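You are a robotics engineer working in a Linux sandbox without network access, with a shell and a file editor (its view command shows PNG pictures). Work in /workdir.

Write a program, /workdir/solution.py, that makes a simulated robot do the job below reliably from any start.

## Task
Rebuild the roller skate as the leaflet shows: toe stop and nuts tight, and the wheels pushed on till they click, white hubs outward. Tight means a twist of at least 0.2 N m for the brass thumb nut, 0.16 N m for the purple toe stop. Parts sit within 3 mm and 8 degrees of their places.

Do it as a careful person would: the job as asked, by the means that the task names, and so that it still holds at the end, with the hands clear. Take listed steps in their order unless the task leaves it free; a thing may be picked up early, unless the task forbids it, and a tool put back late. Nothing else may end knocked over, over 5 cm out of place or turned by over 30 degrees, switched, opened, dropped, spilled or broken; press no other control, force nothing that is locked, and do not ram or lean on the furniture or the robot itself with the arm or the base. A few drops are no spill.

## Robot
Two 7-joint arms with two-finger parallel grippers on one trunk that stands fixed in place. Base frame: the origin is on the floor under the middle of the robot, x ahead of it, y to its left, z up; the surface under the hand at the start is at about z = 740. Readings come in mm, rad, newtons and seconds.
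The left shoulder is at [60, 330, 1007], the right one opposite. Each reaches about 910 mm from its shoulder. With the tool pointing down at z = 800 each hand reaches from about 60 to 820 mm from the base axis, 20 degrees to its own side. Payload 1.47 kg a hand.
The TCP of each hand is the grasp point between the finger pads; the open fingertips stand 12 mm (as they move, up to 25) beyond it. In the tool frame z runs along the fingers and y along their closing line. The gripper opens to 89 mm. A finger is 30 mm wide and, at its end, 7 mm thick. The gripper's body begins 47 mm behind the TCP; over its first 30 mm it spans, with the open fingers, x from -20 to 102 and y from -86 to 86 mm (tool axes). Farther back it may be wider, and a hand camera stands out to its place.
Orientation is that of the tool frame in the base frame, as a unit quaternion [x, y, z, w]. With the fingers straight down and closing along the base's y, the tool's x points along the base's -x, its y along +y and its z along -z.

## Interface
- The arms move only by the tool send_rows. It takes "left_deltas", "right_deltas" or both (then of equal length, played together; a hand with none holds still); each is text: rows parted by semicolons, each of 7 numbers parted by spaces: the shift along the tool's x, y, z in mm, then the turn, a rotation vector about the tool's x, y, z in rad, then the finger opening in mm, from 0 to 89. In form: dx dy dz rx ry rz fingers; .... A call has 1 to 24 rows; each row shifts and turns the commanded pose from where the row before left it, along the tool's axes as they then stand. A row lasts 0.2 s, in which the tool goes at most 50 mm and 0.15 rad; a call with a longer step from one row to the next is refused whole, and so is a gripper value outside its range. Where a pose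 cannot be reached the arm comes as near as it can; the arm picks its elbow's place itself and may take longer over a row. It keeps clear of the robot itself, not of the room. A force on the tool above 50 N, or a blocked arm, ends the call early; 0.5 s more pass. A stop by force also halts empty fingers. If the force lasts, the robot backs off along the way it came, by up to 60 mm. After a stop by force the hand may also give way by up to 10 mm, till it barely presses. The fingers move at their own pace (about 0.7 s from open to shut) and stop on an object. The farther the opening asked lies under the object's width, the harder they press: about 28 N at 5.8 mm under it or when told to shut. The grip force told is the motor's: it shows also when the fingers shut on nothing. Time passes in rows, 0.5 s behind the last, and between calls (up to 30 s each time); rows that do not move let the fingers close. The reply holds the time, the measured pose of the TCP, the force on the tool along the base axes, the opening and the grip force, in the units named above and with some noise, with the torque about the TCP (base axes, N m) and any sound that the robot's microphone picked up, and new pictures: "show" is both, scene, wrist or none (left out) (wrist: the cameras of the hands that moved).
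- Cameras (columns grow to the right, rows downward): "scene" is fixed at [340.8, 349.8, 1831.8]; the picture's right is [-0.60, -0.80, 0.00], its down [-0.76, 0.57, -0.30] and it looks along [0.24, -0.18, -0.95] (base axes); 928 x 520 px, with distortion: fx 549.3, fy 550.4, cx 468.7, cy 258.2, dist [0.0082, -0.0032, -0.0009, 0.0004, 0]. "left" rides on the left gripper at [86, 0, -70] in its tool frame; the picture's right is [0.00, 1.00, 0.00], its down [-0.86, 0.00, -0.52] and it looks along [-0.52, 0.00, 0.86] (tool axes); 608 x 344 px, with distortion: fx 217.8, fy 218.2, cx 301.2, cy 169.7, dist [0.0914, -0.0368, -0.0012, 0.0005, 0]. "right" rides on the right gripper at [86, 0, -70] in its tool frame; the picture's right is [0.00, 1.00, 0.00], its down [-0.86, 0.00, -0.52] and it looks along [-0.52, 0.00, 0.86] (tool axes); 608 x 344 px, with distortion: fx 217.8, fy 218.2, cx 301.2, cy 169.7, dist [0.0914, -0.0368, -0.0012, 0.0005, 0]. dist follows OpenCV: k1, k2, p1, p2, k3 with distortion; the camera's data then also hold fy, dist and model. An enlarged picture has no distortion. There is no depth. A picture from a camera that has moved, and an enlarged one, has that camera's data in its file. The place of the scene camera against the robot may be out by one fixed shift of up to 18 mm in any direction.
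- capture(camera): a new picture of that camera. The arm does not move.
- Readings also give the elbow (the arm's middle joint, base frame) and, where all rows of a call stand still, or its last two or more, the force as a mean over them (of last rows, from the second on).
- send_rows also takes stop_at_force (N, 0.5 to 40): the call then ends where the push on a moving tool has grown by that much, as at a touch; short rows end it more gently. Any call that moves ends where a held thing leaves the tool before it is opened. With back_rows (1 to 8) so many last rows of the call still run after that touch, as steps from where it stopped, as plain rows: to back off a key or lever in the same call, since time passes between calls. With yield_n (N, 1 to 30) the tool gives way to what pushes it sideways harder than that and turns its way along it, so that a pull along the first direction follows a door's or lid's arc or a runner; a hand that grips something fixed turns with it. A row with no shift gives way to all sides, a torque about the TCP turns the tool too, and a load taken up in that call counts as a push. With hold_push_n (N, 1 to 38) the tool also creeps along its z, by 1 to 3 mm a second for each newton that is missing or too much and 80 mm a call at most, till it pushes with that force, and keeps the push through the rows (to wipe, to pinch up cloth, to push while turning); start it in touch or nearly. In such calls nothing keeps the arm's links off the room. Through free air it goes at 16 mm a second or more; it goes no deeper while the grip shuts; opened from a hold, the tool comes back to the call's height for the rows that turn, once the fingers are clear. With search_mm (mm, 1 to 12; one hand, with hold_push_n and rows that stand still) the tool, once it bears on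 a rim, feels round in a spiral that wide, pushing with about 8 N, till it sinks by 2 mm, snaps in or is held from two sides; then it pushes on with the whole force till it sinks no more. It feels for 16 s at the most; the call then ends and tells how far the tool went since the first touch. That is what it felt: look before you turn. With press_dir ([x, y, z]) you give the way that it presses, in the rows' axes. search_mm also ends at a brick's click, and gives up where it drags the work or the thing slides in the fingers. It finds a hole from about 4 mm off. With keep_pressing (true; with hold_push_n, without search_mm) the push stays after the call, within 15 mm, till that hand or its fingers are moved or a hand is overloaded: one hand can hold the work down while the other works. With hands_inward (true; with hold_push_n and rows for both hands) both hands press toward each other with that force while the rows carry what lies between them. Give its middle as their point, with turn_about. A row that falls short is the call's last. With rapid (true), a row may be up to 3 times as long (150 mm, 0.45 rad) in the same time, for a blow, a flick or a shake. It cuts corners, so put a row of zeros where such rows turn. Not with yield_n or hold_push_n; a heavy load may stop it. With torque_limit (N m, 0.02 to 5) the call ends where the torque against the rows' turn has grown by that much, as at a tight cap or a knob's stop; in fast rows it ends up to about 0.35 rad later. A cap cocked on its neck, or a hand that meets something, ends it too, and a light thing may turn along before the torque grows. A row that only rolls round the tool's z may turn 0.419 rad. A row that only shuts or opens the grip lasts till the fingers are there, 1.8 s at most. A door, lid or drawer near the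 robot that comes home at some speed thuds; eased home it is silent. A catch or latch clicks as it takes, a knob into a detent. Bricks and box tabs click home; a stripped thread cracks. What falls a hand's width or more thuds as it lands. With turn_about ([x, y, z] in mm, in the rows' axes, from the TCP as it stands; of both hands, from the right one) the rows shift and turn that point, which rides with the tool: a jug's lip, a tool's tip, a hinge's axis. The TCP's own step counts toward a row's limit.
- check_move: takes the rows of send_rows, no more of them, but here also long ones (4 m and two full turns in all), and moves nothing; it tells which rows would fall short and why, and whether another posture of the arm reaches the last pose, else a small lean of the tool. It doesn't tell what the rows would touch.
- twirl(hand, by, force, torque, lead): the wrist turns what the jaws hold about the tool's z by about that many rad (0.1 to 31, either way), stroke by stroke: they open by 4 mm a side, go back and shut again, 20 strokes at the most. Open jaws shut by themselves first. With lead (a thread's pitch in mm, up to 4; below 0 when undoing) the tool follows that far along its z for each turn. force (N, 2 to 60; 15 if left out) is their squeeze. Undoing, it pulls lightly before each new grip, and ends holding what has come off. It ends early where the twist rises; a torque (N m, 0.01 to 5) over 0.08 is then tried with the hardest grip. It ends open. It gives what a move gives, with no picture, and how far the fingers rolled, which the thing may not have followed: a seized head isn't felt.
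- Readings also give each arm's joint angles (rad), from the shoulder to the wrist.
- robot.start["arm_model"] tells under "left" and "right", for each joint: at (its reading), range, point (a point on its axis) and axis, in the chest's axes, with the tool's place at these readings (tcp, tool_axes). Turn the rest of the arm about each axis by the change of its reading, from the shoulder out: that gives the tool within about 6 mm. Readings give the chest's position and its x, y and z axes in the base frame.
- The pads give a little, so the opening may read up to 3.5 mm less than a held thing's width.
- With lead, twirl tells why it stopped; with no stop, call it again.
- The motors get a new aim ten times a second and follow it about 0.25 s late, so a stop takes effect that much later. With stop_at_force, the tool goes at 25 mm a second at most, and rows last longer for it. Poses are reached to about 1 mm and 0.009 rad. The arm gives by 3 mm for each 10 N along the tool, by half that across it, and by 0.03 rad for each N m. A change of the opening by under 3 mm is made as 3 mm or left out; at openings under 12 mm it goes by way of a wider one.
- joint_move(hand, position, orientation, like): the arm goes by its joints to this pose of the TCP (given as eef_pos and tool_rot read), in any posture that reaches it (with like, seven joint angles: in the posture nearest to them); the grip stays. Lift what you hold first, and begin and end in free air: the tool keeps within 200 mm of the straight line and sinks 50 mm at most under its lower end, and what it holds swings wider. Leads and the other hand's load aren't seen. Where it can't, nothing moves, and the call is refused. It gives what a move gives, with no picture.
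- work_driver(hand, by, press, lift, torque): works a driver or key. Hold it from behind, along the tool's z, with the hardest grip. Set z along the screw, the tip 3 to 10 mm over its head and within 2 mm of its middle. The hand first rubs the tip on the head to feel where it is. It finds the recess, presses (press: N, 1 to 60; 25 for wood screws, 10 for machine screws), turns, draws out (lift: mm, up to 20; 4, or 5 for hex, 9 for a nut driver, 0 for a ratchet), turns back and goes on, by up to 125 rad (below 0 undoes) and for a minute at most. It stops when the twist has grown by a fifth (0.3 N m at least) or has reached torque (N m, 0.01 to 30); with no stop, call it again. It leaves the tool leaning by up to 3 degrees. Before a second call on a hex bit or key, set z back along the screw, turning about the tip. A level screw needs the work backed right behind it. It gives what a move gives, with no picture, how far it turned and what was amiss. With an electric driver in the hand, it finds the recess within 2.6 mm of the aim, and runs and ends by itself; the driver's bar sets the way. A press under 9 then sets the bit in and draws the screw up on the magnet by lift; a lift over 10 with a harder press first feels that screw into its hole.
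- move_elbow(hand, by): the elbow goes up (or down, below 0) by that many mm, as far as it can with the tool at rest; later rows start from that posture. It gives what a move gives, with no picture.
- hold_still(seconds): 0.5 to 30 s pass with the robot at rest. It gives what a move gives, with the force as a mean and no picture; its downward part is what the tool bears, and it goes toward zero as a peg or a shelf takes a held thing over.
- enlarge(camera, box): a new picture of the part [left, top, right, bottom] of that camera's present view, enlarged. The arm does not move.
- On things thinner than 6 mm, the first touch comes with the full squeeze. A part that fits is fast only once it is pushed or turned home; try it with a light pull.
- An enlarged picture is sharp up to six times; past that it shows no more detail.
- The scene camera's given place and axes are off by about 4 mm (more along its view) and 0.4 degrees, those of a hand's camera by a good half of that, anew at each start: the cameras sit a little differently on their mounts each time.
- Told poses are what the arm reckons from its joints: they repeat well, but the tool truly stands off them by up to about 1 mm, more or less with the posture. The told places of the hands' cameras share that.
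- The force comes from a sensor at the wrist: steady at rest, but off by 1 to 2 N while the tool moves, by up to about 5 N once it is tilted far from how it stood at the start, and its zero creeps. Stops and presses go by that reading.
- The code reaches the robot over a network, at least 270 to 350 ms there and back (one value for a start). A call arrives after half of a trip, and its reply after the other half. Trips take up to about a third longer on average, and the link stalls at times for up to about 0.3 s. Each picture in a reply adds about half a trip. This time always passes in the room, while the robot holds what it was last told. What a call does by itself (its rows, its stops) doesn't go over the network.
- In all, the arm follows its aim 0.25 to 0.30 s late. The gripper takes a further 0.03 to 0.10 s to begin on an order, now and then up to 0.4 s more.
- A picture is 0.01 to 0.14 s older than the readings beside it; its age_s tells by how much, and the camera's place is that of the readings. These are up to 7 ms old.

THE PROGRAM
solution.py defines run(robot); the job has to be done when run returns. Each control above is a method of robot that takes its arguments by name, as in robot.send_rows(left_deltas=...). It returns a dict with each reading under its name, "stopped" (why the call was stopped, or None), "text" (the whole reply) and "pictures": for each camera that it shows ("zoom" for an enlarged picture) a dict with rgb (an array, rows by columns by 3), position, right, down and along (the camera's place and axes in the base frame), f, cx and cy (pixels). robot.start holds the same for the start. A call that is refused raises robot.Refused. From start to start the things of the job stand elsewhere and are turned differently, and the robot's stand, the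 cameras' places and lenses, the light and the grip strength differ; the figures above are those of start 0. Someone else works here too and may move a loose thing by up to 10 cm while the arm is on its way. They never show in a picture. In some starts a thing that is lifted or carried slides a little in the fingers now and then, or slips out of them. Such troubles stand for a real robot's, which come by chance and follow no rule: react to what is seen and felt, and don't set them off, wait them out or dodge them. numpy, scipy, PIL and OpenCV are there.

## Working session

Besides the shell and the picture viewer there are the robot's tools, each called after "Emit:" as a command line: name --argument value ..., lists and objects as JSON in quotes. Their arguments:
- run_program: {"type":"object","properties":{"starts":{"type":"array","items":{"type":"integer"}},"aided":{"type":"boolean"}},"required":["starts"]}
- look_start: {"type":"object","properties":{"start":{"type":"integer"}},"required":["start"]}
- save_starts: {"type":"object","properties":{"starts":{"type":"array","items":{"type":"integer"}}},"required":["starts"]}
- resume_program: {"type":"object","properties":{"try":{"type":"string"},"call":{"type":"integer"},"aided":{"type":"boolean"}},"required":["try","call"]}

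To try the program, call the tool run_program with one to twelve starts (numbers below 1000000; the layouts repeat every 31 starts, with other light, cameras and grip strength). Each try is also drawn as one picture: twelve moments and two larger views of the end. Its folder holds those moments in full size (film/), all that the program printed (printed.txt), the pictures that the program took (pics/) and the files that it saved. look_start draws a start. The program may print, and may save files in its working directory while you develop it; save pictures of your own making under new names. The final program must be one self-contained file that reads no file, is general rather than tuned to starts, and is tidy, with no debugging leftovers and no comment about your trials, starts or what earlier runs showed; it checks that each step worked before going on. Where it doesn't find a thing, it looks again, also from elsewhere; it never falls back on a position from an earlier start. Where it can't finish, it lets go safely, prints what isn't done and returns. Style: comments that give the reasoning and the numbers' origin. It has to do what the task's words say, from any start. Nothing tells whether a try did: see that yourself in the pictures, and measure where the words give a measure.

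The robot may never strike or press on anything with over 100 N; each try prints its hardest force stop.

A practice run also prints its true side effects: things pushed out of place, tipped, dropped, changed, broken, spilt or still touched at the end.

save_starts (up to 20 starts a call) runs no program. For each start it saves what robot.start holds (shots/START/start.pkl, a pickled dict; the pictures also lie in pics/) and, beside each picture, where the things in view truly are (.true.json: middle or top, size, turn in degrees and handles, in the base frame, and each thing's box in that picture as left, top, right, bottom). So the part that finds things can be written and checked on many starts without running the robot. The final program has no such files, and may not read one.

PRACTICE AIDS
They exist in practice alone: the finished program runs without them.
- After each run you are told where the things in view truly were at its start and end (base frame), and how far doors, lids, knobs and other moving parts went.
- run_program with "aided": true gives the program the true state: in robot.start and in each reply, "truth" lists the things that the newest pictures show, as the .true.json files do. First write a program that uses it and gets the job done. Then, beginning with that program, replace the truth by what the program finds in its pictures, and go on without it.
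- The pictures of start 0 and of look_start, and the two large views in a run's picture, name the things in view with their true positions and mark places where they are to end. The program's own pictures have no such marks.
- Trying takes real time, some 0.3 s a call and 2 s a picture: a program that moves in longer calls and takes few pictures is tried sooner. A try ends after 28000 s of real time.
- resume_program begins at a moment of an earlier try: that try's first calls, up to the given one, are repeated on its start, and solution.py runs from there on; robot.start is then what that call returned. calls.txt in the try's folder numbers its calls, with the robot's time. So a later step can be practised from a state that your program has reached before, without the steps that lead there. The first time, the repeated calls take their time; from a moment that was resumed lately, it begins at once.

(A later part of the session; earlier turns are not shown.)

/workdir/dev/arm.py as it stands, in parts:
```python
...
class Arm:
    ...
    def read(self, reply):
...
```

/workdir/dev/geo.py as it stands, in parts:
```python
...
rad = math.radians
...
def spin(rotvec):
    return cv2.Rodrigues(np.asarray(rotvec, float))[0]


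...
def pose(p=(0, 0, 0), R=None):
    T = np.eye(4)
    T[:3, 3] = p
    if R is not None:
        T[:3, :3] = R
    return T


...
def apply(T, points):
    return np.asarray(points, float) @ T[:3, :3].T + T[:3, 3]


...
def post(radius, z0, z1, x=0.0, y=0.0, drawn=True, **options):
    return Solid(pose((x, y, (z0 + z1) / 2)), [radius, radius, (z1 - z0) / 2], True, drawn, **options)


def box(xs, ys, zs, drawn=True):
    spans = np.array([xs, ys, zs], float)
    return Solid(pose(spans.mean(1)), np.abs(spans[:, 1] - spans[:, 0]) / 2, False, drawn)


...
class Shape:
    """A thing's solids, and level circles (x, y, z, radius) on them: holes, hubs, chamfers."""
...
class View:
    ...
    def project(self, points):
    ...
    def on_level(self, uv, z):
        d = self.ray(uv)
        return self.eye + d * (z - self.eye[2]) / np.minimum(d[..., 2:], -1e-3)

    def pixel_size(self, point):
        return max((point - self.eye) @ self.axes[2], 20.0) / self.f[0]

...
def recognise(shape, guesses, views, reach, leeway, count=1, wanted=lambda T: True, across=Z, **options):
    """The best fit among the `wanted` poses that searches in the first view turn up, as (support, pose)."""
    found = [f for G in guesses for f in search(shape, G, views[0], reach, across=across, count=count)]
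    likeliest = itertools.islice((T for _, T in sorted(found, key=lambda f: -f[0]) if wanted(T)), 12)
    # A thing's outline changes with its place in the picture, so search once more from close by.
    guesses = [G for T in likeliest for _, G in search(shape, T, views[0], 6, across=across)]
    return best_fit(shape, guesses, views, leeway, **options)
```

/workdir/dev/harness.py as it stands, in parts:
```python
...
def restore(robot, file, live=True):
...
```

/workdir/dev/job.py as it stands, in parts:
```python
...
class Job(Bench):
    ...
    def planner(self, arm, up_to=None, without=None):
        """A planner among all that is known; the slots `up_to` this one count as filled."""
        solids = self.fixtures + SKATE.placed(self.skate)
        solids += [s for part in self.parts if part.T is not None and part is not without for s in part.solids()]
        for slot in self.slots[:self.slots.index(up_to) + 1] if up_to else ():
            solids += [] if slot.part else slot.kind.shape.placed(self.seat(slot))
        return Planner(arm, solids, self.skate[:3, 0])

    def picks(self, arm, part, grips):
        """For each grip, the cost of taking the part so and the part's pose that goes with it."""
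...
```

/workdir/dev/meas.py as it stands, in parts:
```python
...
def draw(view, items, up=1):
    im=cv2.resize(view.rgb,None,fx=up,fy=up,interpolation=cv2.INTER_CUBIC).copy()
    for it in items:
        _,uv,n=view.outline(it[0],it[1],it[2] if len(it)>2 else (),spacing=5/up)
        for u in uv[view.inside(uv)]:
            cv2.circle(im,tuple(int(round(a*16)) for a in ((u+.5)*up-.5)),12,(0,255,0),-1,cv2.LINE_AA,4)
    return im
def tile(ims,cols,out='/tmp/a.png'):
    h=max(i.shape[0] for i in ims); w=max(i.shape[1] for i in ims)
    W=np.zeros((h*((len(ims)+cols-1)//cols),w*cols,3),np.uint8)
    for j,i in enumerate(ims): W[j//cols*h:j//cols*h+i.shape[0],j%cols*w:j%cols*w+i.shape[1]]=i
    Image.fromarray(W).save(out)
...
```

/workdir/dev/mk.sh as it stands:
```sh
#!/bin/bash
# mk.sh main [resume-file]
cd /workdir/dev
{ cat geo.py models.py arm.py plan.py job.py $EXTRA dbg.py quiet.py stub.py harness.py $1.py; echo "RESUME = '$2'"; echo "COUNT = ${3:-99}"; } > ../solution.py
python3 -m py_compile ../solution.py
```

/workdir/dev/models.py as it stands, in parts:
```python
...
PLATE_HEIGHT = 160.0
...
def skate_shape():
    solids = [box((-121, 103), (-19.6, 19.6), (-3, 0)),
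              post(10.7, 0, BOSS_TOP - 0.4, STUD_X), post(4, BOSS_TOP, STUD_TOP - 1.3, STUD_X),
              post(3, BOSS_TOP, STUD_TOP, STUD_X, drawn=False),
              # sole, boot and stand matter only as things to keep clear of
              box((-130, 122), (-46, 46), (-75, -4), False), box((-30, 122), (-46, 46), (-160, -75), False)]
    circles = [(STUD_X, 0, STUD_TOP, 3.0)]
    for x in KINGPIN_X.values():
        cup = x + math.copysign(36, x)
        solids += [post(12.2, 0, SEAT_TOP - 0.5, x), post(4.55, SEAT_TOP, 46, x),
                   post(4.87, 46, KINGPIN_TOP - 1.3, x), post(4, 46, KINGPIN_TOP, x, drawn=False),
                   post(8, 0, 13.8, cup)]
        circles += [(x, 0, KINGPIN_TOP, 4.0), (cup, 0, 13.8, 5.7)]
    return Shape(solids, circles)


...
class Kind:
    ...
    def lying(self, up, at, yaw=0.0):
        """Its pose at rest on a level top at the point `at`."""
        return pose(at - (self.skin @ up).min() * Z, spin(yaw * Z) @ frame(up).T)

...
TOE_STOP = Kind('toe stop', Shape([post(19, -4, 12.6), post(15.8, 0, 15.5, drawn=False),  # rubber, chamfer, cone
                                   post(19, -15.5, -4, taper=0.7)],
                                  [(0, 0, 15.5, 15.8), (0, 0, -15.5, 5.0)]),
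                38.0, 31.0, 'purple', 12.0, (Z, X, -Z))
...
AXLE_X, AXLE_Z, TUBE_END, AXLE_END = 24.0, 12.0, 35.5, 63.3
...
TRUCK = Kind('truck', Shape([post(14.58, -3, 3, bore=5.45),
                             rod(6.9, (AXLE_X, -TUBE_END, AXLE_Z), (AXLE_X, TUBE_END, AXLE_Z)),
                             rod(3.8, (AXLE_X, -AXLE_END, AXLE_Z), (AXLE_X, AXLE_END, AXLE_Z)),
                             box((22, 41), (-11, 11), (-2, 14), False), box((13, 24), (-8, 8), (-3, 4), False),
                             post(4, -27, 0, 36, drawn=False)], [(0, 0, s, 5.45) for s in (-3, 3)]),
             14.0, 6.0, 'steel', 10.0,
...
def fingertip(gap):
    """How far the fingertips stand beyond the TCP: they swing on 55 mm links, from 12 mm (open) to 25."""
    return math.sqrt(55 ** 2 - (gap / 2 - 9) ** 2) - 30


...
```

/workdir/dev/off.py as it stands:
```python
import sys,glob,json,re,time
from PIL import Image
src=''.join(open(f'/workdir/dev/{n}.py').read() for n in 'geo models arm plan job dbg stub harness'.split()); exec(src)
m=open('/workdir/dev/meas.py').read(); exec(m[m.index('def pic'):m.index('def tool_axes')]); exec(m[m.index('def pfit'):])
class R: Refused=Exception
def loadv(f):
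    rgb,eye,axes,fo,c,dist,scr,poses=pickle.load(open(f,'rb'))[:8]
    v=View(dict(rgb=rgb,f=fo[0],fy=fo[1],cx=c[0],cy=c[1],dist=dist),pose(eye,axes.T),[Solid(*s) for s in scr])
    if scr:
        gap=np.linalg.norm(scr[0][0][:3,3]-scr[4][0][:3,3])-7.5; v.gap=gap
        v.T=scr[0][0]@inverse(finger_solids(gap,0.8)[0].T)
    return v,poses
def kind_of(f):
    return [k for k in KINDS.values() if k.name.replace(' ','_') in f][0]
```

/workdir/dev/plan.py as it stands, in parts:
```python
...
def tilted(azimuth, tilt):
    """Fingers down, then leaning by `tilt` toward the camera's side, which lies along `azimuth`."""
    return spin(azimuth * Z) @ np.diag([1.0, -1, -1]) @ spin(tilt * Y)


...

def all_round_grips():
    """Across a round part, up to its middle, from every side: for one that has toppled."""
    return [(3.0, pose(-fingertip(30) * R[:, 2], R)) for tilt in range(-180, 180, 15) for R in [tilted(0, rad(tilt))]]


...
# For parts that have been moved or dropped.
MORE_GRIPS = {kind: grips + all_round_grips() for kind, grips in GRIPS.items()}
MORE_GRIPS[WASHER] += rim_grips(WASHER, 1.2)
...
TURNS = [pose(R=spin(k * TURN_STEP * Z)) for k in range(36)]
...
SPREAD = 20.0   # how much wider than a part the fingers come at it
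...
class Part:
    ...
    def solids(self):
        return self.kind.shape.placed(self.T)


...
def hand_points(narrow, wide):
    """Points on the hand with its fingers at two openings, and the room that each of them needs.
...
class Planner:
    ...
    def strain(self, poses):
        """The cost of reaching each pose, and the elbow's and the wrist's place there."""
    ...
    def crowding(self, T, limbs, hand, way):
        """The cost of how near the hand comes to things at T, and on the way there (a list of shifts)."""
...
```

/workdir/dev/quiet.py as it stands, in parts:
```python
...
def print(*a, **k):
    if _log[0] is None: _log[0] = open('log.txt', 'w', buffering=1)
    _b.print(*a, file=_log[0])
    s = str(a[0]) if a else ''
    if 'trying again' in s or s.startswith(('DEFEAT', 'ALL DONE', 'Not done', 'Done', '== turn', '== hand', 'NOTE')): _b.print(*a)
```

View /tmp/a.png

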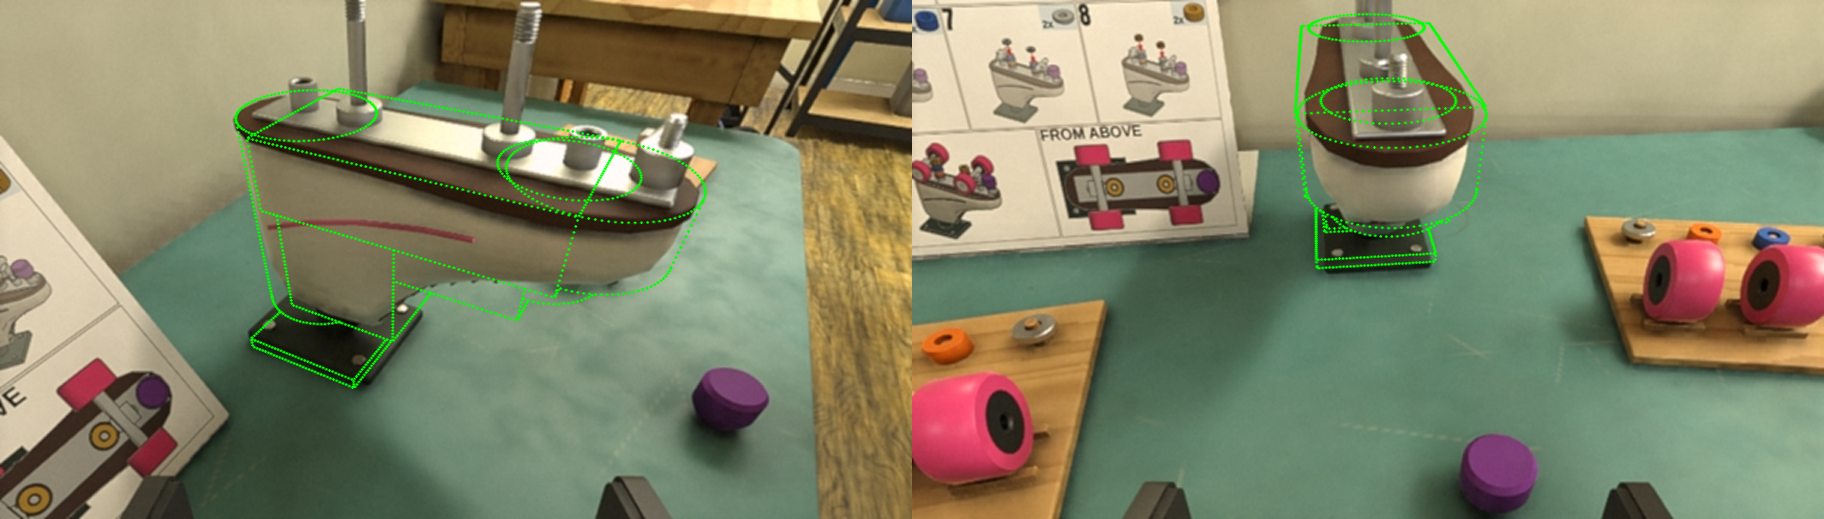

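```bash
cd /workdir/dev; python3 - <<'EOF'
s=open('models.py').read()
s=s.replace('''              box((-130, 122), (-46, 46), (-75, -4), False), box((-30, 122), (-46, 46), (-160, -75), False)]''',
'''              post(44, -45, -4, -88, drawn=False), box((-88, 122), (-46, 46), (-45, -4), False),
              box((-108, 0), (-34, 34), (-62, -45), False), box((-50, 0), (-38, 38), (-95, -45), False),
              box((0, 122), (-47, 47), (-PLATE_HEIGHT, -45), False)]''')
open('models.py','w').write(s)
s=open('plan.py').read()
s=s.replace('''    return [(3.0, pose(-fingertip(30) * R[:, 2], R)) for tilt in range(-180, 180, 15) for R in [tilted(0, rad(tilt))]]''',
'''    return [(3.0, pose((5 * abs(R[0, 2]) - fingertip(kind.width)) * R[:, 2], R))
            for tilt in range(-180, 180, 10) for R in [tilted(0, rad(tilt))]]''')
s=s.replace('def all_round_grips():','def all_round_grips(kind):').replace('all_round_grips() for','all_round_grips(kind) for')
s=s.replace('"""Across a round part, up to its middle, from every side','"""Across a round part, a little past its axis, from every side')
open('plan.py','w').write(s)
EOF
cat > t27.py <<'EOF'
exec(open('/workdir/dev/off.py').read())
job=restore(R(),'/workdir/runs/025_start9/ck26.pkl',live=False)
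part=job.parts[-1]; kind=TOE_STOP
import types
def mk(back):
    global drawn_back
    drawn_back=lambda kind,T: -back*T[:3,2]
for x in (-190,-170,-150,-130,-110,-80,-40):
    row=''
    for y in range(-110,111,20):
        part.T=kind.lying(Z,np.r_[apply(job.skate,(x,y,0))[:2],740])
        r=''
        for back in (0,60):
            mk(back)
            if back:
                c=np.inf
                for arm in job.arms:
                    P=job.planner(arm); hand=hand_points(kind.width+6,kind.width+SPREAD)
                    poses=np.array([part.T@t@g for _,g in MORE_GRIPS[kind] for t in TURNS]); poses=poses[poses[:,2,2]<-0.3]
                    cs,limbs=P.strain(poses)
                    for k in cs.argsort():
                        if cs[k]>=c: break
                        b=-60*poses[k][:3,2]
                        c=min(c,cs[k]+P.crowding(poses[k],limbs[k],hand,[0*Z,b/2]+[b+h*Z for h in (0,40,80,120,160,200)]))
            else:
                c=min(p[0] for arm in job.arms for p in job.picks(arm,part,MORE_GRIPS[kind]))
            r+='#' if c==np.inf else '+' if c>12 else '.'
        row+=r+' '
    print(x,row,flush=True)
EOF
time python3 t27.py
```

```text
-190 .. .. .. .. .. .. .. .. .. .. .. .. 
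-170 .. .. .. .. .. .. .. .. .. .. .. .. 
-150 .. .. .. .. .. .. .. .. .. .. .. .. 
-130 .. .. .. .. #. #. #. #. .. .. .. .. 
-110 .. .. .. .. ## ## ## ## .. .. .. .. 
-80 .. .. .. #. ## ## ## ## #. .. .. .. 
-40 .. .. #. ## ## ## ## ## #. .. .. .. 
real	2m24.838s
user	2m23.129s
sys	0m1.161s
```

```bash
cd /workdir/dev; cat > t28.py <<'EOF'
exec(open('/workdir/dev/off.py').read())
ims=[]
for f in ['024_start2/v005*','024_start2/v008*','024_start2/v011*','024_start2/v004*']:
    v,P=loadv(glob.glob('/workdir/runs/'+f)[0]); ims.append(cv2.resize(v.rgb,None,fx=1.45,fy=1.45,interpolation=cv2.INTER_CUBIC))
    print(v.eye,v.f,v.project(np.array([753,-298,760.])))
tile(ims,2)
EOF
python3 t28.py
```

```text
[ 687.53 -290.54 1145.57] [450.8 450.8] [318.26 100.92]
[ 747.73 -338.91 1145.78] [450.8 450.8] [255.36 173.8 ]
[ 739.66 -160.93 1146.27] [462. 462.] [468.43 212.32]
[ 692.46 -315.17  950.55] [368.6 368.6] [164.64 218.52]
```

View /tmp/a.png

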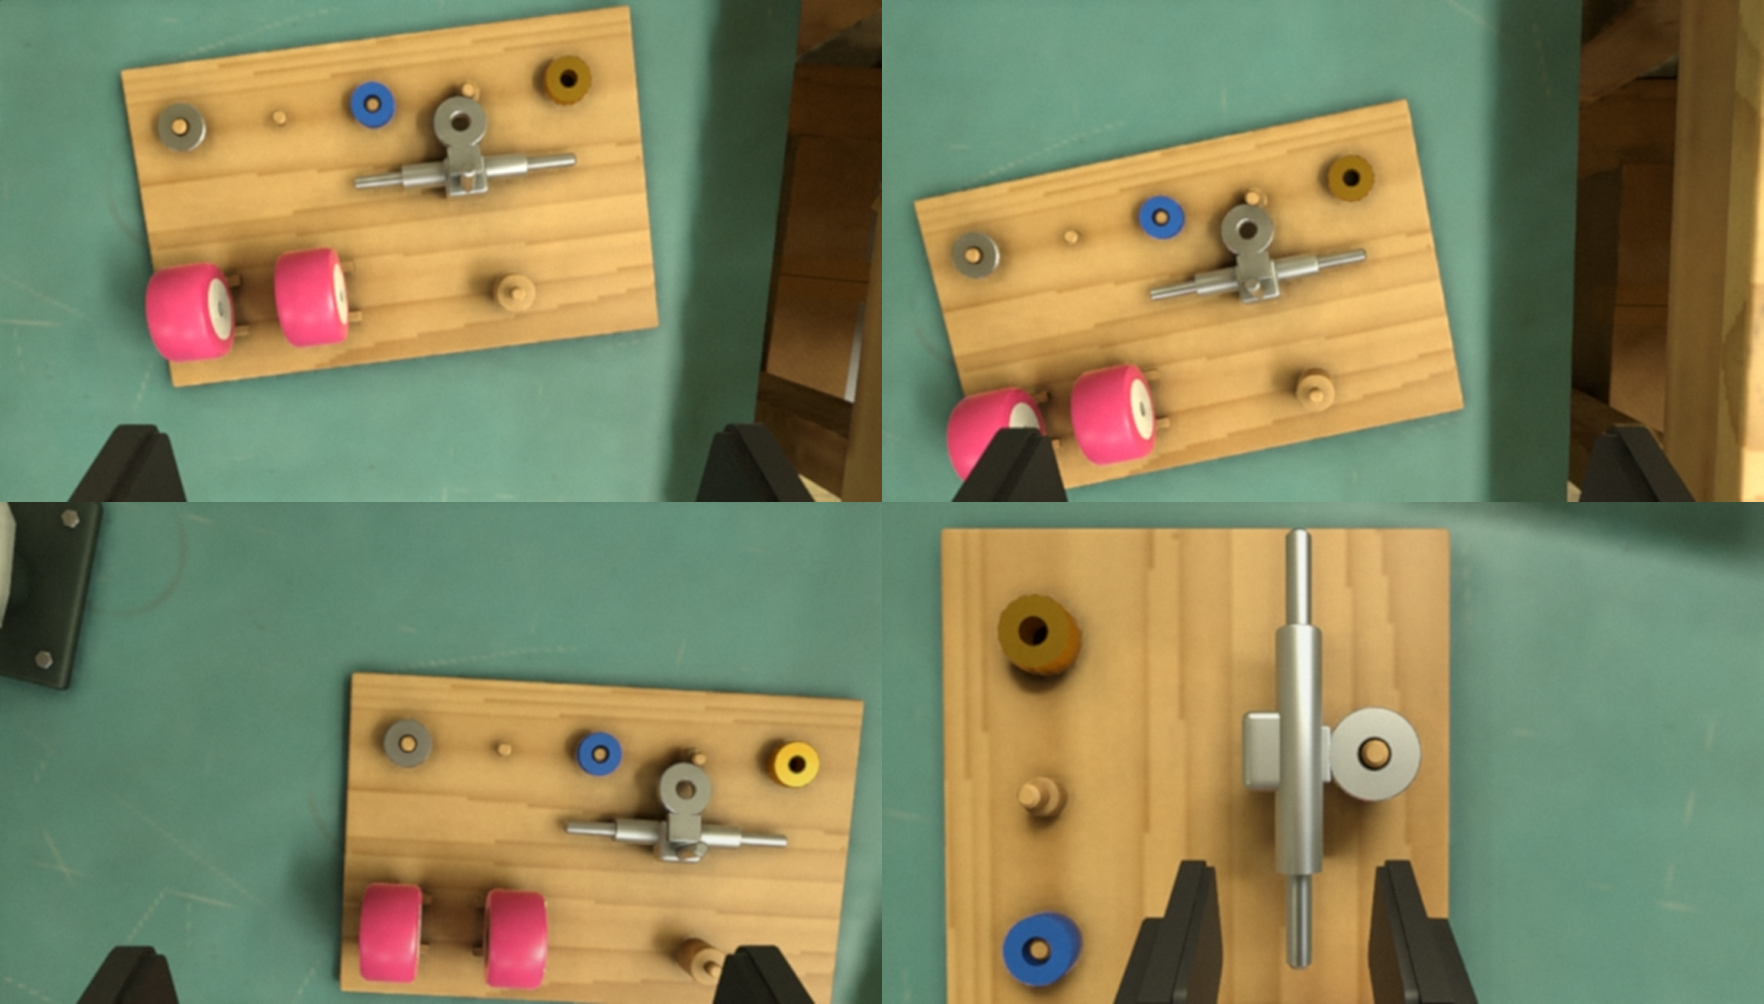

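```bash
cd /workdir/dev; cat > t29.py <<'EOF'
exec(open('/workdir/dev/off.py').read())
V=[loadv(glob.glob('/workdir/runs/'+f)[0])[0] for f in ['024_start2/v005*','024_start2/v008*','024_start2/v011*']]
at=V[0].on_level(np.array([466,175])/1.45,760); print(at)
G=[]
for roll in range(135,226,15):
  for yaw in range(-30,31,6):
    Rm=spin(rad(yaw)*Z)@spin(rad(roll)*Y); G.append(pose(at-Rm@(AXLE_X,0,AXLE_Z),Rm))
s,T=recognise(TRUCK.shape,G,V,8,(3,3,3,.2,.2,.2)); print(s,T[:3,3],T[2,:3],apply(T,TRUCK.skin)[:,2].min())
def build(p,T):
    return Shape(TRUCK.shape.solids[:3]+[box((p['x0'],p['x1']),(-p['y'],p['y']),(p['z0'],p['z1'])),box((13,p['lx']),(-p['ly'],p['ly']),(p['lz0'],p['lz1'])),post(p['pr'],p['pz'],0,p['px'])],TRUCK.shape.circles),T
par=dict(x0=28,x1=41,y=11,z0=-2,z1=14,lx=30,ly=8,lz0=-3,lz1=4,pr=4,pz=-22,px=36)
ims=[]
def crop(v,sh,T,r=48):
    u=v.project(apply(T,(18,0,0))); k=450/(2*r/v.pixel_size(T[:3,3])); im=draw(v,[(sh,T)],k); c=(u*k).astype(int)
    return np.pad(im,((300,300),(300,300),(0,0)))[c[1]+75:c[1]+525,c[0]+75:c[0]+525]
for v in V: ims.append(crop(v,build(par,T)[0],T))
for f in ['024_start2/v004*','025_start5/v*sight_rear_truck*','025_start5/v*seated_front_truck*','025_start7/v*sight_front_truck*','025_start7/v*sight_rear_left*']:
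    v,P=loadv(glob.glob('/workdir/runs/'+f)[0]); T=P[1] if 'left' in f else P[0]; ims.append(crop(v,build(par,T)[0],T,36))
tile(ims,4)
EOF
python3 t29.py
```

```text
[ 736.9  -301.69  760.  ]
0.5649092292303872 [ 765.22 -295.67  764.2 ] [ 0.14 -0.02 -0.99] 748.2954486378947
```

View /tmp/a.png

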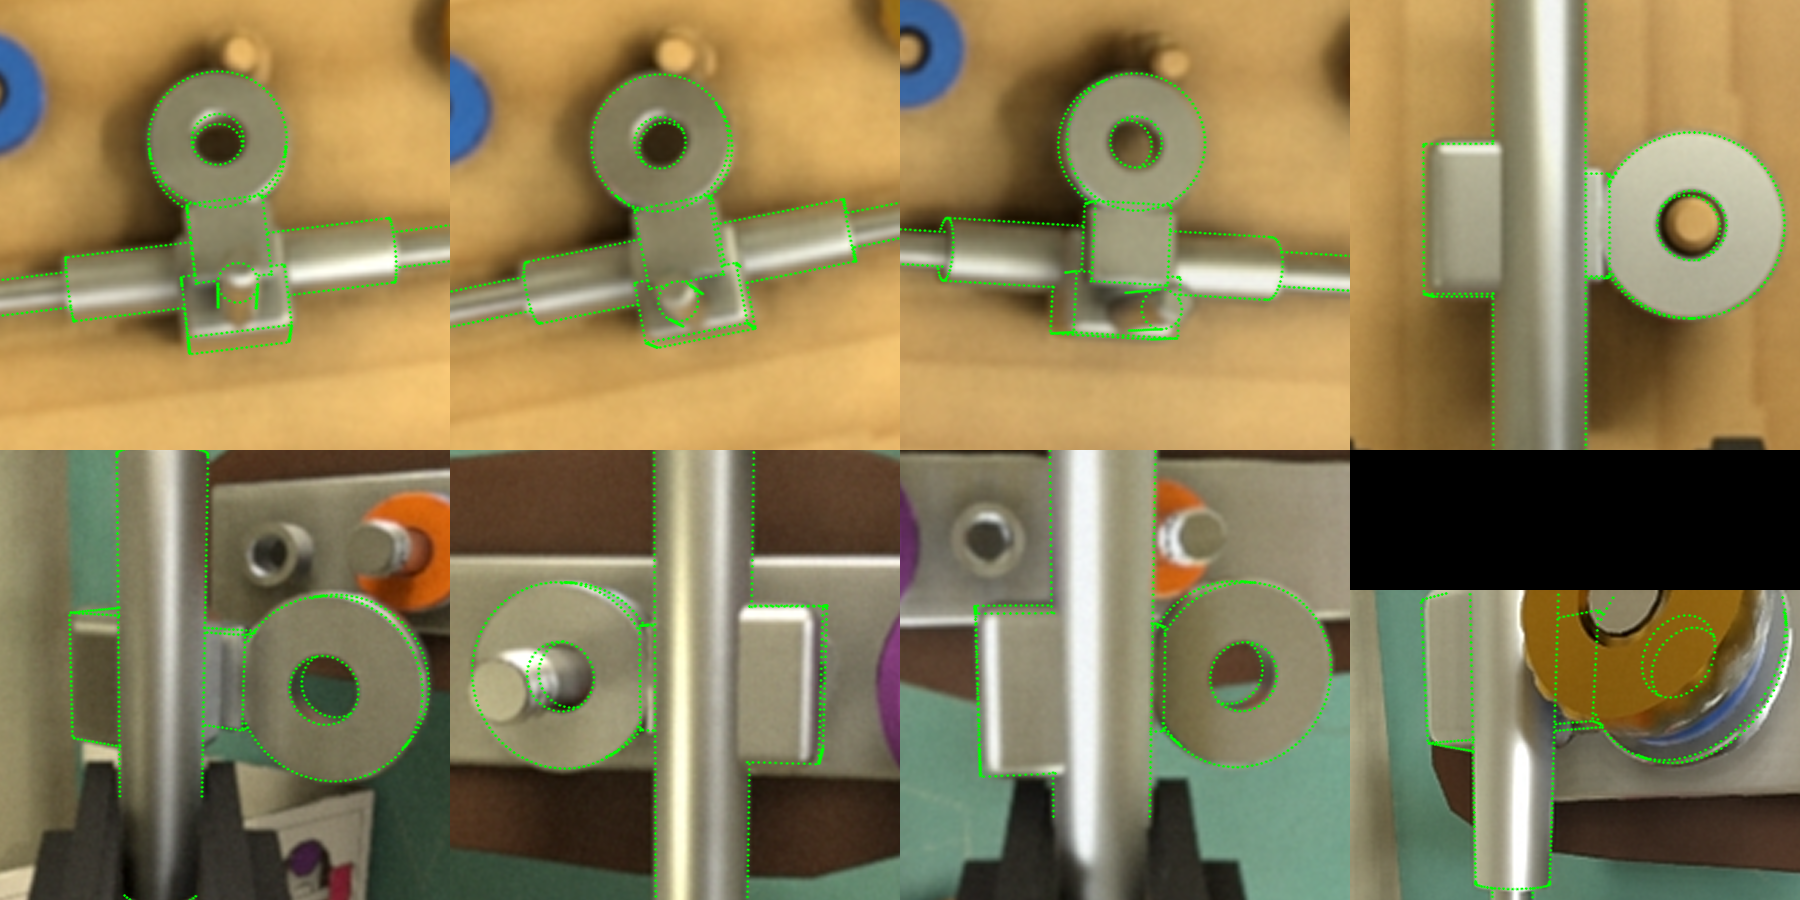

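```bash
cd /workdir/dev; wc -l *.py mk.sh | tail -60; cat geo.py
```

```text
    36 cal.py
    25 dbg.py
    18 e1.py
    17 e10.py
    12 e11.py
    39 e12.py
    30 e13.py
    38 e2.py
    40 e3.py
    77 e4.py
    13 e5.py
    11 e6.py
    15 e7.py
    15 e8.py
    17 e9.py
    88 ex.py
   384 geo.py
    50 harness.py
   589 job.py
   274 job_old.py
    86 lib0.py
    18 main.py
    71 meas.py
   209 models.py
    14 off.py
   208 plan.py
     8 quiet.py
    13 sheet.py
    14 stub.py
    20 t1.py
    14 t11.py
    15 t12.py
    14 t13.py
    33 t14.py
    17 t15.py
    14 t16.py
    17 t17.py
    22 t18.py
    18 t19.py
    14 t2.py
     9 t20.py
    19 t21.py
    11 t22.py
    12 t23.py
    12 t24.py
    15 t25.py
     8 t26.py
    29 t27.py
     6 t28.py
    19 t29.py
    10 t3.py
    10 t4.py
     8 t5.py
    12 t6.py
    14 t7.py
    10 t8.py
    19 t9.py
    16 tri.py
     5 mk.sh
  3052 total
import collections
import functools
import itertools
import math

import cv2
import numpy as np
from scipy.optimize import linear_sum_assignment
from scipy.spatial import cKDTree
from scipy.spatial.transform import Rotation

X, Y, Z = np.eye(3)
rad = math.radians
FIXED = 1e-4  # the leeway of a shift or turn that a fit must leave alone


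# ---------------------------------------------------------------- geometry
# A pose is a 4 x 4 matrix; lengths are mm, angles rad.

def unit(v):
    v = np.asarray(v, float)
    return v / np.maximum(np.linalg.norm(v, axis=-1, keepdims=True), 1e-9)


def spin(rotvec):
    return cv2.Rodrigues(np.asarray(rotvec, float))[0]


def rotvec_of(R):
    return Rotation.from_matrix(R).as_rotvec()


def pose(p=(0, 0, 0), R=None):
    T = np.eye(4)
    T[:3, 3] = p
    if R is not None:
        T[:3, :3] = R
    return T


def inverse(T):
    return pose(-T[:3, :3].T @ T[:3, 3], T[:3, :3].T)


def apply(T, points):
    return np.asarray(points, float) @ T[:3, :3].T + T[:3, 3]


def shifted(T, by):
    return pose(T[:3, 3] + by, T[:3, :3])


def turned(T, rotvec, about):
    """The pose T after a turn about an axis through the point `about`."""
    R = spin(rotvec)
    return pose(about + R @ (T[:3, 3] - about), R @ T[:3, :3])


def frame(axis):
    """Some rotation whose z is `axis`."""
    z = unit(axis)
    y = unit(np.cross(z, X if abs(z[0]) < 0.9 else -Z))
    return np.c_[np.cross(y, z), y, z]


def bearing(v):
    return math.atan2(v[1], v[0])


def wrap(angle):
    return (angle + math.pi) % (2 * math.pi) - math.pi


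class Solid:
    """A box, or a cylinder along its own z, by its pose and half sizes.

    A cylinder may have a `bore` of some radius, or a `taper` by which it narrows downward (mm a mm).
    Both count in pictures, not for distances. `drawn` tells whether it shows edges: True, False or 'outline'.
    """

    def __init__(self, T, half, is_round, drawn=True, taper=0.0, bore=0.0):
        self.T, self.half, self.is_round = T, np.array(half, float), is_round
        self.drawn, self.taper, self.bore = drawn, taper, bore

    def moved(self, T):
        return Solid(T @ self.T, self.half, self.is_round, self.drawn, self.taper, self.bore)

    def radius(self, z):
        return self.half[0] - self.taper * (self.half[2] - z)

    def local(self, points):
        return (points - self.T[:3, 3]) @ self.T[:3, :3]

    def distance(self, points):
        q = np.abs(self.local(points))
        if self.is_round:
            q = np.stack([np.hypot(q[..., 0], q[..., 1]), q[..., 2]], -1) - self.half[1:]
        else:
            q = q - self.half
        return np.linalg.norm(np.maximum(q, 0), axis=-1) + np.minimum(q.max(-1), 0)

    def hides(self, eye, points):
        """Which points it hides; it is shrunk a little so as not to hide its own outline."""
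        o, d, half = self.local(eye), self.local(points) - self.local(eye), self.half - 0.15
        d[np.abs(d) < 1e-9] = 1e-9
        a, b = (-half - o) / d, (half - o) / d
        enter, leave = np.minimum(a, b).max(1), np.maximum(a, b).min(1)
        if self.is_round:
            dd = d[:, 0] ** 2 + d[:, 1] ** 2
            mid = -(d[:, :2] @ o[:2]) / dd
            chord = np.sqrt(np.maximum(mid ** 2 - (o[:2] @ o[:2] - half[0] ** 2) / dd, 0))
            enter, leave = np.maximum(enter, mid - chord), np.minimum(leave, mid + chord)
        hit = (enter < leave) & (enter < 1) & (leave > 0)
        if self.taper or self.bore:
            x, y, z = (o + np.linspace(enter, np.minimum(leave, 1), 9 if self.taper else 2)[..., None] * d).T
            out = np.hypot(x, y)
            hit &= (out < self.radius(z) - 0.15 if self.taper else out > self.bore + 0.15).any(1)
        return hit

    def edges(self, eye, step):
        """Its rims and outline as seen from `eye`: a list of (points, tangents)."""
        c, R, h = self.T[:3, 3], self.T[:3, :3], self.half
        if self.is_round:
            ends = [(c + z * R[:, 2], self.radius(z)) for z in (-h[2], h[2])]
            found = [circle(end, R, radius, step) for end, radius in ends]
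            e = self.local(eye)
            if self.drawn == 'outline':  # a rounded rim shows only where the surface turns away
                points, tangents = found[int(e[2] > 0)]
                away = (np.cross(tangents, R[:, 2]) * (eye - points)).sum(1) < 0
                found[int(e[2] > 0)] = points[away], tangents[away]
            cosine = self.radius(e[2]) / max(math.hypot(e[0], e[1]), 1e-9)
            if abs(cosine) < 0.95:
                for a in (bearing(e) - math.acos(cosine), bearing(e) + math.acos(cosine)):
                    out = R[:, 0] * math.cos(a) + R[:, 1] * math.sin(a)
                    found.append(line(*(end + radius * out for end, radius in ends), step))
            return found
        arms = (R * h).T
        return [line(mid - arms[i], mid + arms[i], step) for i in range(3)
                for mid in (c + s * arms[i - 1] + t * arms[i - 2] for s in (-1, 1) for t in (-1, 1))]


def rod(radius, start, end, drawn=True):
    start, end = np.array(start, float), np.array(end, float)
    return Solid(pose((start + end) / 2, frame(end - start)),
                 [radius, radius, np.linalg.norm(end - start) / 2], True, drawn)


def post(radius, z0, z1, x=0.0, y=0.0, drawn=True, **options):
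    return Solid(pose((x, y, (z0 + z1) / 2)), [radius, radius, (z1 - z0) / 2], True, drawn, **options)


def box(xs, ys, zs, drawn=True):
    spans = np.array([xs, ys, zs], float)
    return Solid(pose(spans.mean(1)), np.abs(spans[:, 1] - spans[:, 0]) / 2, False, drawn)


def circle(centre, R, radius, step):
    a = np.linspace(0, 2 * math.pi, max(12, int(2 * math.pi * radius / step)), endpoint=False)[:, None]
    return (centre + radius * (np.cos(a) * R[:, 0] + np.sin(a) * R[:, 1]),
            np.cos(a) * R[:, 1] - np.sin(a) * R[:, 0])


def line(a, b, step):
    n = max(1, int(np.linalg.norm(b - a) / step))
    return a + (np.arange(n)[:, None] + 0.5) / n * (b - a), np.tile(unit(b - a), (n, 1))


def skin(solids, step):
    """Points spread over the surfaces of solids, their edges included."""
    points = []
    for s in solids:
        axes = [np.linspace(-h, h, max(2, math.ceil(2 * h / step) + 1)) for h in s.half]
        grid = np.stack(np.meshgrid(*axes), -1).reshape(-1, 3)
        grid = grid[(np.abs(grid) > s.half - 1e-6).any(1)]
        if s.is_round:  # squeeze the square section into a round one
            grid[:, :2] = unit(grid[:, :2]) * np.abs(grid[:, :2]).max(1, keepdims=True)
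        points.append(apply(s.T, grid))
    return np.concatenate(points)


def covered(eye, points, screens):
    """Whether the solids hide most of these points."""
    return np.any([s.hides(eye, points) for s in screens], 0).mean() > 0.5


class Shape:
    """A thing's solids, and level circles (x, y, z, radius) on them: holes, hubs, chamfers."""

    def __init__(self, solids, circles=()):
        self.solids, self.circles = list(solids), list(circles)

    def placed(self, T):
        return [s.moved(T) for s in self.solids]

    def edges(self, T, eye, step, screens=()):
        """Points and tangents of the edges that `eye` sees with the thing at T, past the solids `screens`."""
        solids = self.placed(T)
        found = [e for s in solids if s.drawn for e in s.edges(eye, step)]
        found += [circle(apply(T, c[:3]), T[:3, :3], c[3], step) for c in self.circles]
        points, tangents = (np.concatenate(part) for part in zip(*found))
        seen = np.ones(len(points), bool)
        for s in solids + list(screens):
            seen &= ~s.hides(eye, points)
        return points[seen], tangents[seen]


# ---------------------------------------------------------------- pictures

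def camera_of(picture):
    """The told pose of a picture's camera: x to the right, y down, z along the view."""
    return pose(picture['position'], spin(rotvec_of(np.c_[picture['right'], picture['down'], picture['along']])))


class View:
    """A picture with its camera; `screens` are solids known to stand in it (the fingers)."""

    def __init__(self, picture, camera=None, screens=()):
        camera = camera_of(picture) if camera is None else camera
        self.rgb, self.eye, self.axes = np.asarray(picture['rgb']), camera[:3, 3], camera[:3, :3].T
        self.f = np.array([picture['f'], picture.get('fy', picture['f'])])
        self.centre = np.array([picture['cx'], picture['cy']])
        self.dist = np.array(picture.get('dist', np.zeros(5)), float)
        self.size = np.array(self.rgb.shape[1::-1])
        self.screens = list(screens)

    def project(self, points):
        v = (np.asarray(points, float) - self.eye) @ self.axes.T
        depth = np.maximum(v[..., 2], 1.0)
        x, y = v[..., 0] / depth, v[..., 1] / depth
        k1, k2, p1, p2, _ = self.dist
        r2 = np.minimum(x * x + y * y, 3.0)  # the lens model folds back beyond the picture's corners
        k = 1 + k1 * r2 + k2 * r2 * r2
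        u = np.stack([x * k + 2 * p1 * x * y + p2 * (r2 + 2 * x * x),
                      y * k + 2 * p2 * x * y + p1 * (r2 + 2 * y * y)], -1)
        return u * self.f + self.centre

    def inside(self, uv, margin=1):
        return ((uv >= margin) & (uv <= self.size - 1 - margin)).all(-1)

    def ray(self, uv):
        aim = (np.asarray(uv, float) - self.centre) / self.f
        v = aim.copy()
        for _ in range(12):  # undo the distortion by iteration
            d = np.concatenate([v, np.ones(v.shape[:-1] + (1,))], -1) @ self.axes
            v = v + aim - (self.project(self.eye + 100 * d) - self.centre) / self.f
        return unit(d)

    def on_level(self, uv, z):
        d = self.ray(uv)
        return self.eye + d * (z - self.eye[2]) / np.minimum(d[..., 2:], -1e-3)

    def pixel_size(self, point):
        return max((point - self.eye) @ self.axes[2], 20.0) / self.f[0]

    def slopes(self):
        """Each colour's slope along columns and rows, in units of the picture's own grain."""
        image = cv2.GaussianBlur(np.log(self.rgb.astype(np.float32) + 30), (0, 0), 0.9)
        gx, gy = cv2.Sobel(image, -1, 1, 0), cv2.Sobel(image, -1, 0, 1)
        grain = np.float32(np.clip(np.percentile(np.sqrt((gx ** 2 + gy ** 2).sum(2)), 35), 0.03, 0.09))
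        return gx / grain, gy / grain

    def directions(self):
        """The direction of the edge at each pixel, as a vector at twice its angle: an edge has no front or back."""
        gx, gy = self.slopes
        xx, yy, xy = (gx * gx).sum(2), (gy * gy).sum(2), (gx * gy).sum(2)
        return cv2.GaussianBlur(np.dstack([xx - yy, 2 * xy]) / (xx + yy + 4)[..., None], (0, 0), 1.2)

    def outline(self, shape, T, screens=(), spacing=3.0):
        """The shape's visible edges: their points in space and in the picture, and their normals there."""
        step = spacing * self.pixel_size(T[:3, 3])
        points, tangents = shape.edges(T, self.eye, step, self.screens + list(screens))
        uv = self.project(points)
        along = unit(self.project(points + 0.05 * tangents) - uv)
        return points, uv, np.c_[-along[:, 1], along[:, 0]]

    def edge_peaks(self, uv, normals, reach):
        """Where edges cross each normal within `reach` pixels, and how clear they are (0 to 1)."""
        offsets = np.arange(-reach - 1, reach + 1.1, 0.5)
        at = (uv[:, None] + offsets[:, None] * normals[:, None]).astype(np.float32)
        gx, gy = (cv2.remap(g, at[..., 0], at[..., 1], cv2.INTER_LINEAR) for g in self.slopes)
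        nx, ny = normals[:, 0, None, None], normals[:, 1, None, None]
        across = np.linalg.norm(gx * nx + gy * ny, axis=2)
        lengthwise = np.linalg.norm(gx * ny - gy * nx, axis=2)
        before, here, after = across[:, :-4], across[:, 2:-2], across[:, 4:]
        peak = (here >= across[:, 1:-3]) & (here > across[:, 3:-1])
        between = np.clip((after - before) / np.maximum(2 * (2 * here - before - after), 1e-6), -0.5, 0.5)
        excess = np.maximum(here - 1.5 * lengthwise[:, 2:-2] - 0.7, 0)
        return offsets[2:-2] + between, peak * excess / (excess + 1.5)


def edge_misfits(view, shape, T, screens, reach):
    """For each edge point of the shape, the likeliest edge of the picture within `reach` pixels.

    Returns the points, their normals, the edges' offsets, how clear they are, and each point's share:
    points that fall together in the picture count as one, so that no pose gains by lining up its rims.
    """
    points, uv, normals = view.outline(shape, T, screens)
    keep = view.inside(uv, 3)
    points, uv, normals = points[keep], uv[keep], normals[keep]
    if not len(points):
        return points, normals, np.zeros(0), np.zeros(0), np.zeros(0)
    offsets, clear = view.edge_peaks(uv, normals, math.ceil(reach))
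    weights = clear * np.exp(-2 * (offsets / reach) ** 2)
    best = np.arange(len(uv)), weights.argmax(1)
    shares = 1 / cKDTree(uv).query_ball_point(uv, 2.4, return_length=True)
    return points, normals, offsets[best], weights[best], shares


def fit(shape, guess, views, leeway, screens=(), pull=8.0, axes=None):
    """Pulls the shape's edges onto those of the pictures and returns its pose.

    leeway: how far the guess may be off, as three shifts and three turns along `axes` (else the base's).
    pull: from how many pixels away an edge draws at first.
    """
    basis = np.kron(np.eye(2), np.eye(3) if axes is None else axes)
    stiffness = basis @ np.diag(1 / np.square(leeway)) @ basis.T
    T = guess
    for reach in np.r_[np.geomspace(pull, 2.5, 6), 2.5, 2.5]:
        lhs = stiffness.copy()
        rhs = -stiffness @ np.r_[T[:3, 3] - guess[:3, 3], rotvec_of(T[:3, :3] @ guess[:3, :3].T)]
        for view in views:
            points, normals, offsets, weights, shares = edge_misfits(view, shape, T, screens, reach)
            uv = view.project(points)
            push = np.stack([((view.project(points + 0.01 * a) - uv) * normals).sum(1) / 0.01 for a in (X, Y, Z)], 1)
            J = np.c_[push, np.cross(points - T[:3, 3], push)]
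            weights = weights * shares / 8  # neighbouring points share their errors
            lhs += J.T @ (J * weights[:, None])
            rhs += J.T @ (weights * offsets)
        step = np.linalg.solve(lhs, rhs)
        T = shifted(turned(T, step[3:], T[:3, 3]), step[:3])
    return T


def best_fit(shape, guesses, views, leeway, screens=(), **options):
    """The best of the fits from several guesses, as (support, pose). Support is 0 for no edge in place, 1 for all."""
    best, most = (0.0, None), -np.inf
    for guess in guesses:
        T = fit(shape, guess, views, leeway, screens, **options)
        weights, shares = np.concatenate([edge_misfits(view, shape, T, screens, 2.5)[3:] for view in views], 1)
        evidence = (weights - 0.25) @ shares  # the sum, so that a pose gains nothing by showing fewer edges
        if evidence > most:
            best, most = (float(weights @ shares / max(shares.sum(), 40)), T), evidence
    return best


def search(shape, guess, view, reach, screens=(), across=Z, count=1):
    """Slides the shape's outline over the picture, up to `reach` mm; returns the best (score, pose) pairs.

    The poses are shifted in the plane whose normal is `across`. Edges score by their direction alone,
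    so that clutter averages out and faint steel edges count like strong ones.
    """
    _, uv, normals = view.outline(shape, guess, screens, 2.0)
    if len(uv) < 12:
        return []
    span = int(min(reach / view.pixel_size(guess[:3, 3]), 400)) + 1
    low = np.floor(uv.min(0)).astype(int)
    size = np.ceil(uv.max(0)).astype(int) - low + 1
    if size.max() > 1500:
        return []
    template = np.zeros((size[1], size[0], 2), np.float32)
    cells = np.rint(uv - low).astype(int)
    np.add.at(template, (cells[:, 1], cells[:, 0]),
              np.c_[normals[:, 0] ** 2 - normals[:, 1] ** 2, 2 * normals[:, 0] * normals[:, 1]] / len(uv))
    move = np.float32([[1, 0, span - low[0]], [0, 1, span - low[1]]])
    scores = cv2.matchTemplate(cv2.warpAffine(view.directions, move, tuple(int(n) for n in size + 2 * span)),
                               template, cv2.TM_CCORR)
    found, middle = [], view.project(guess[:3, 3])
    for _ in range(count):
        _, score, _, at = cv2.minMaxLoc(scores)
        d = view.ray(middle + at - span)
        found.append((score, pose(view.eye + d * ((guess[:3, 3] - view.eye) @ across) / (d @ across), guess[:3, :3])))
        cv2.circle(scores, at, max(3, int(3 / view.pixel_size(guess[:3, 3]))), -1.0, -1)
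    return found


def recognise(shape, guesses, views, reach, leeway, count=1, wanted=lambda T: True, across=Z, **options):
    """The best fit among the `wanted` poses that searches in the first view turn up, as (support, pose)."""
    found = [f for G in guesses for f in search(shape, G, views[0], reach, across=across, count=count)]
    likeliest = itertools.islice((T for _, T in sorted(found, key=lambda f: -f[0]) if wanted(T)), 12)
    # A thing's outline changes with its place in the picture, so search once more from close by.
    guesses = [G for T in likeliest for _, G in search(shape, T, views[0], 6, across=across)]
    return best_fit(shape, guesses, views, leeway, **options)
```

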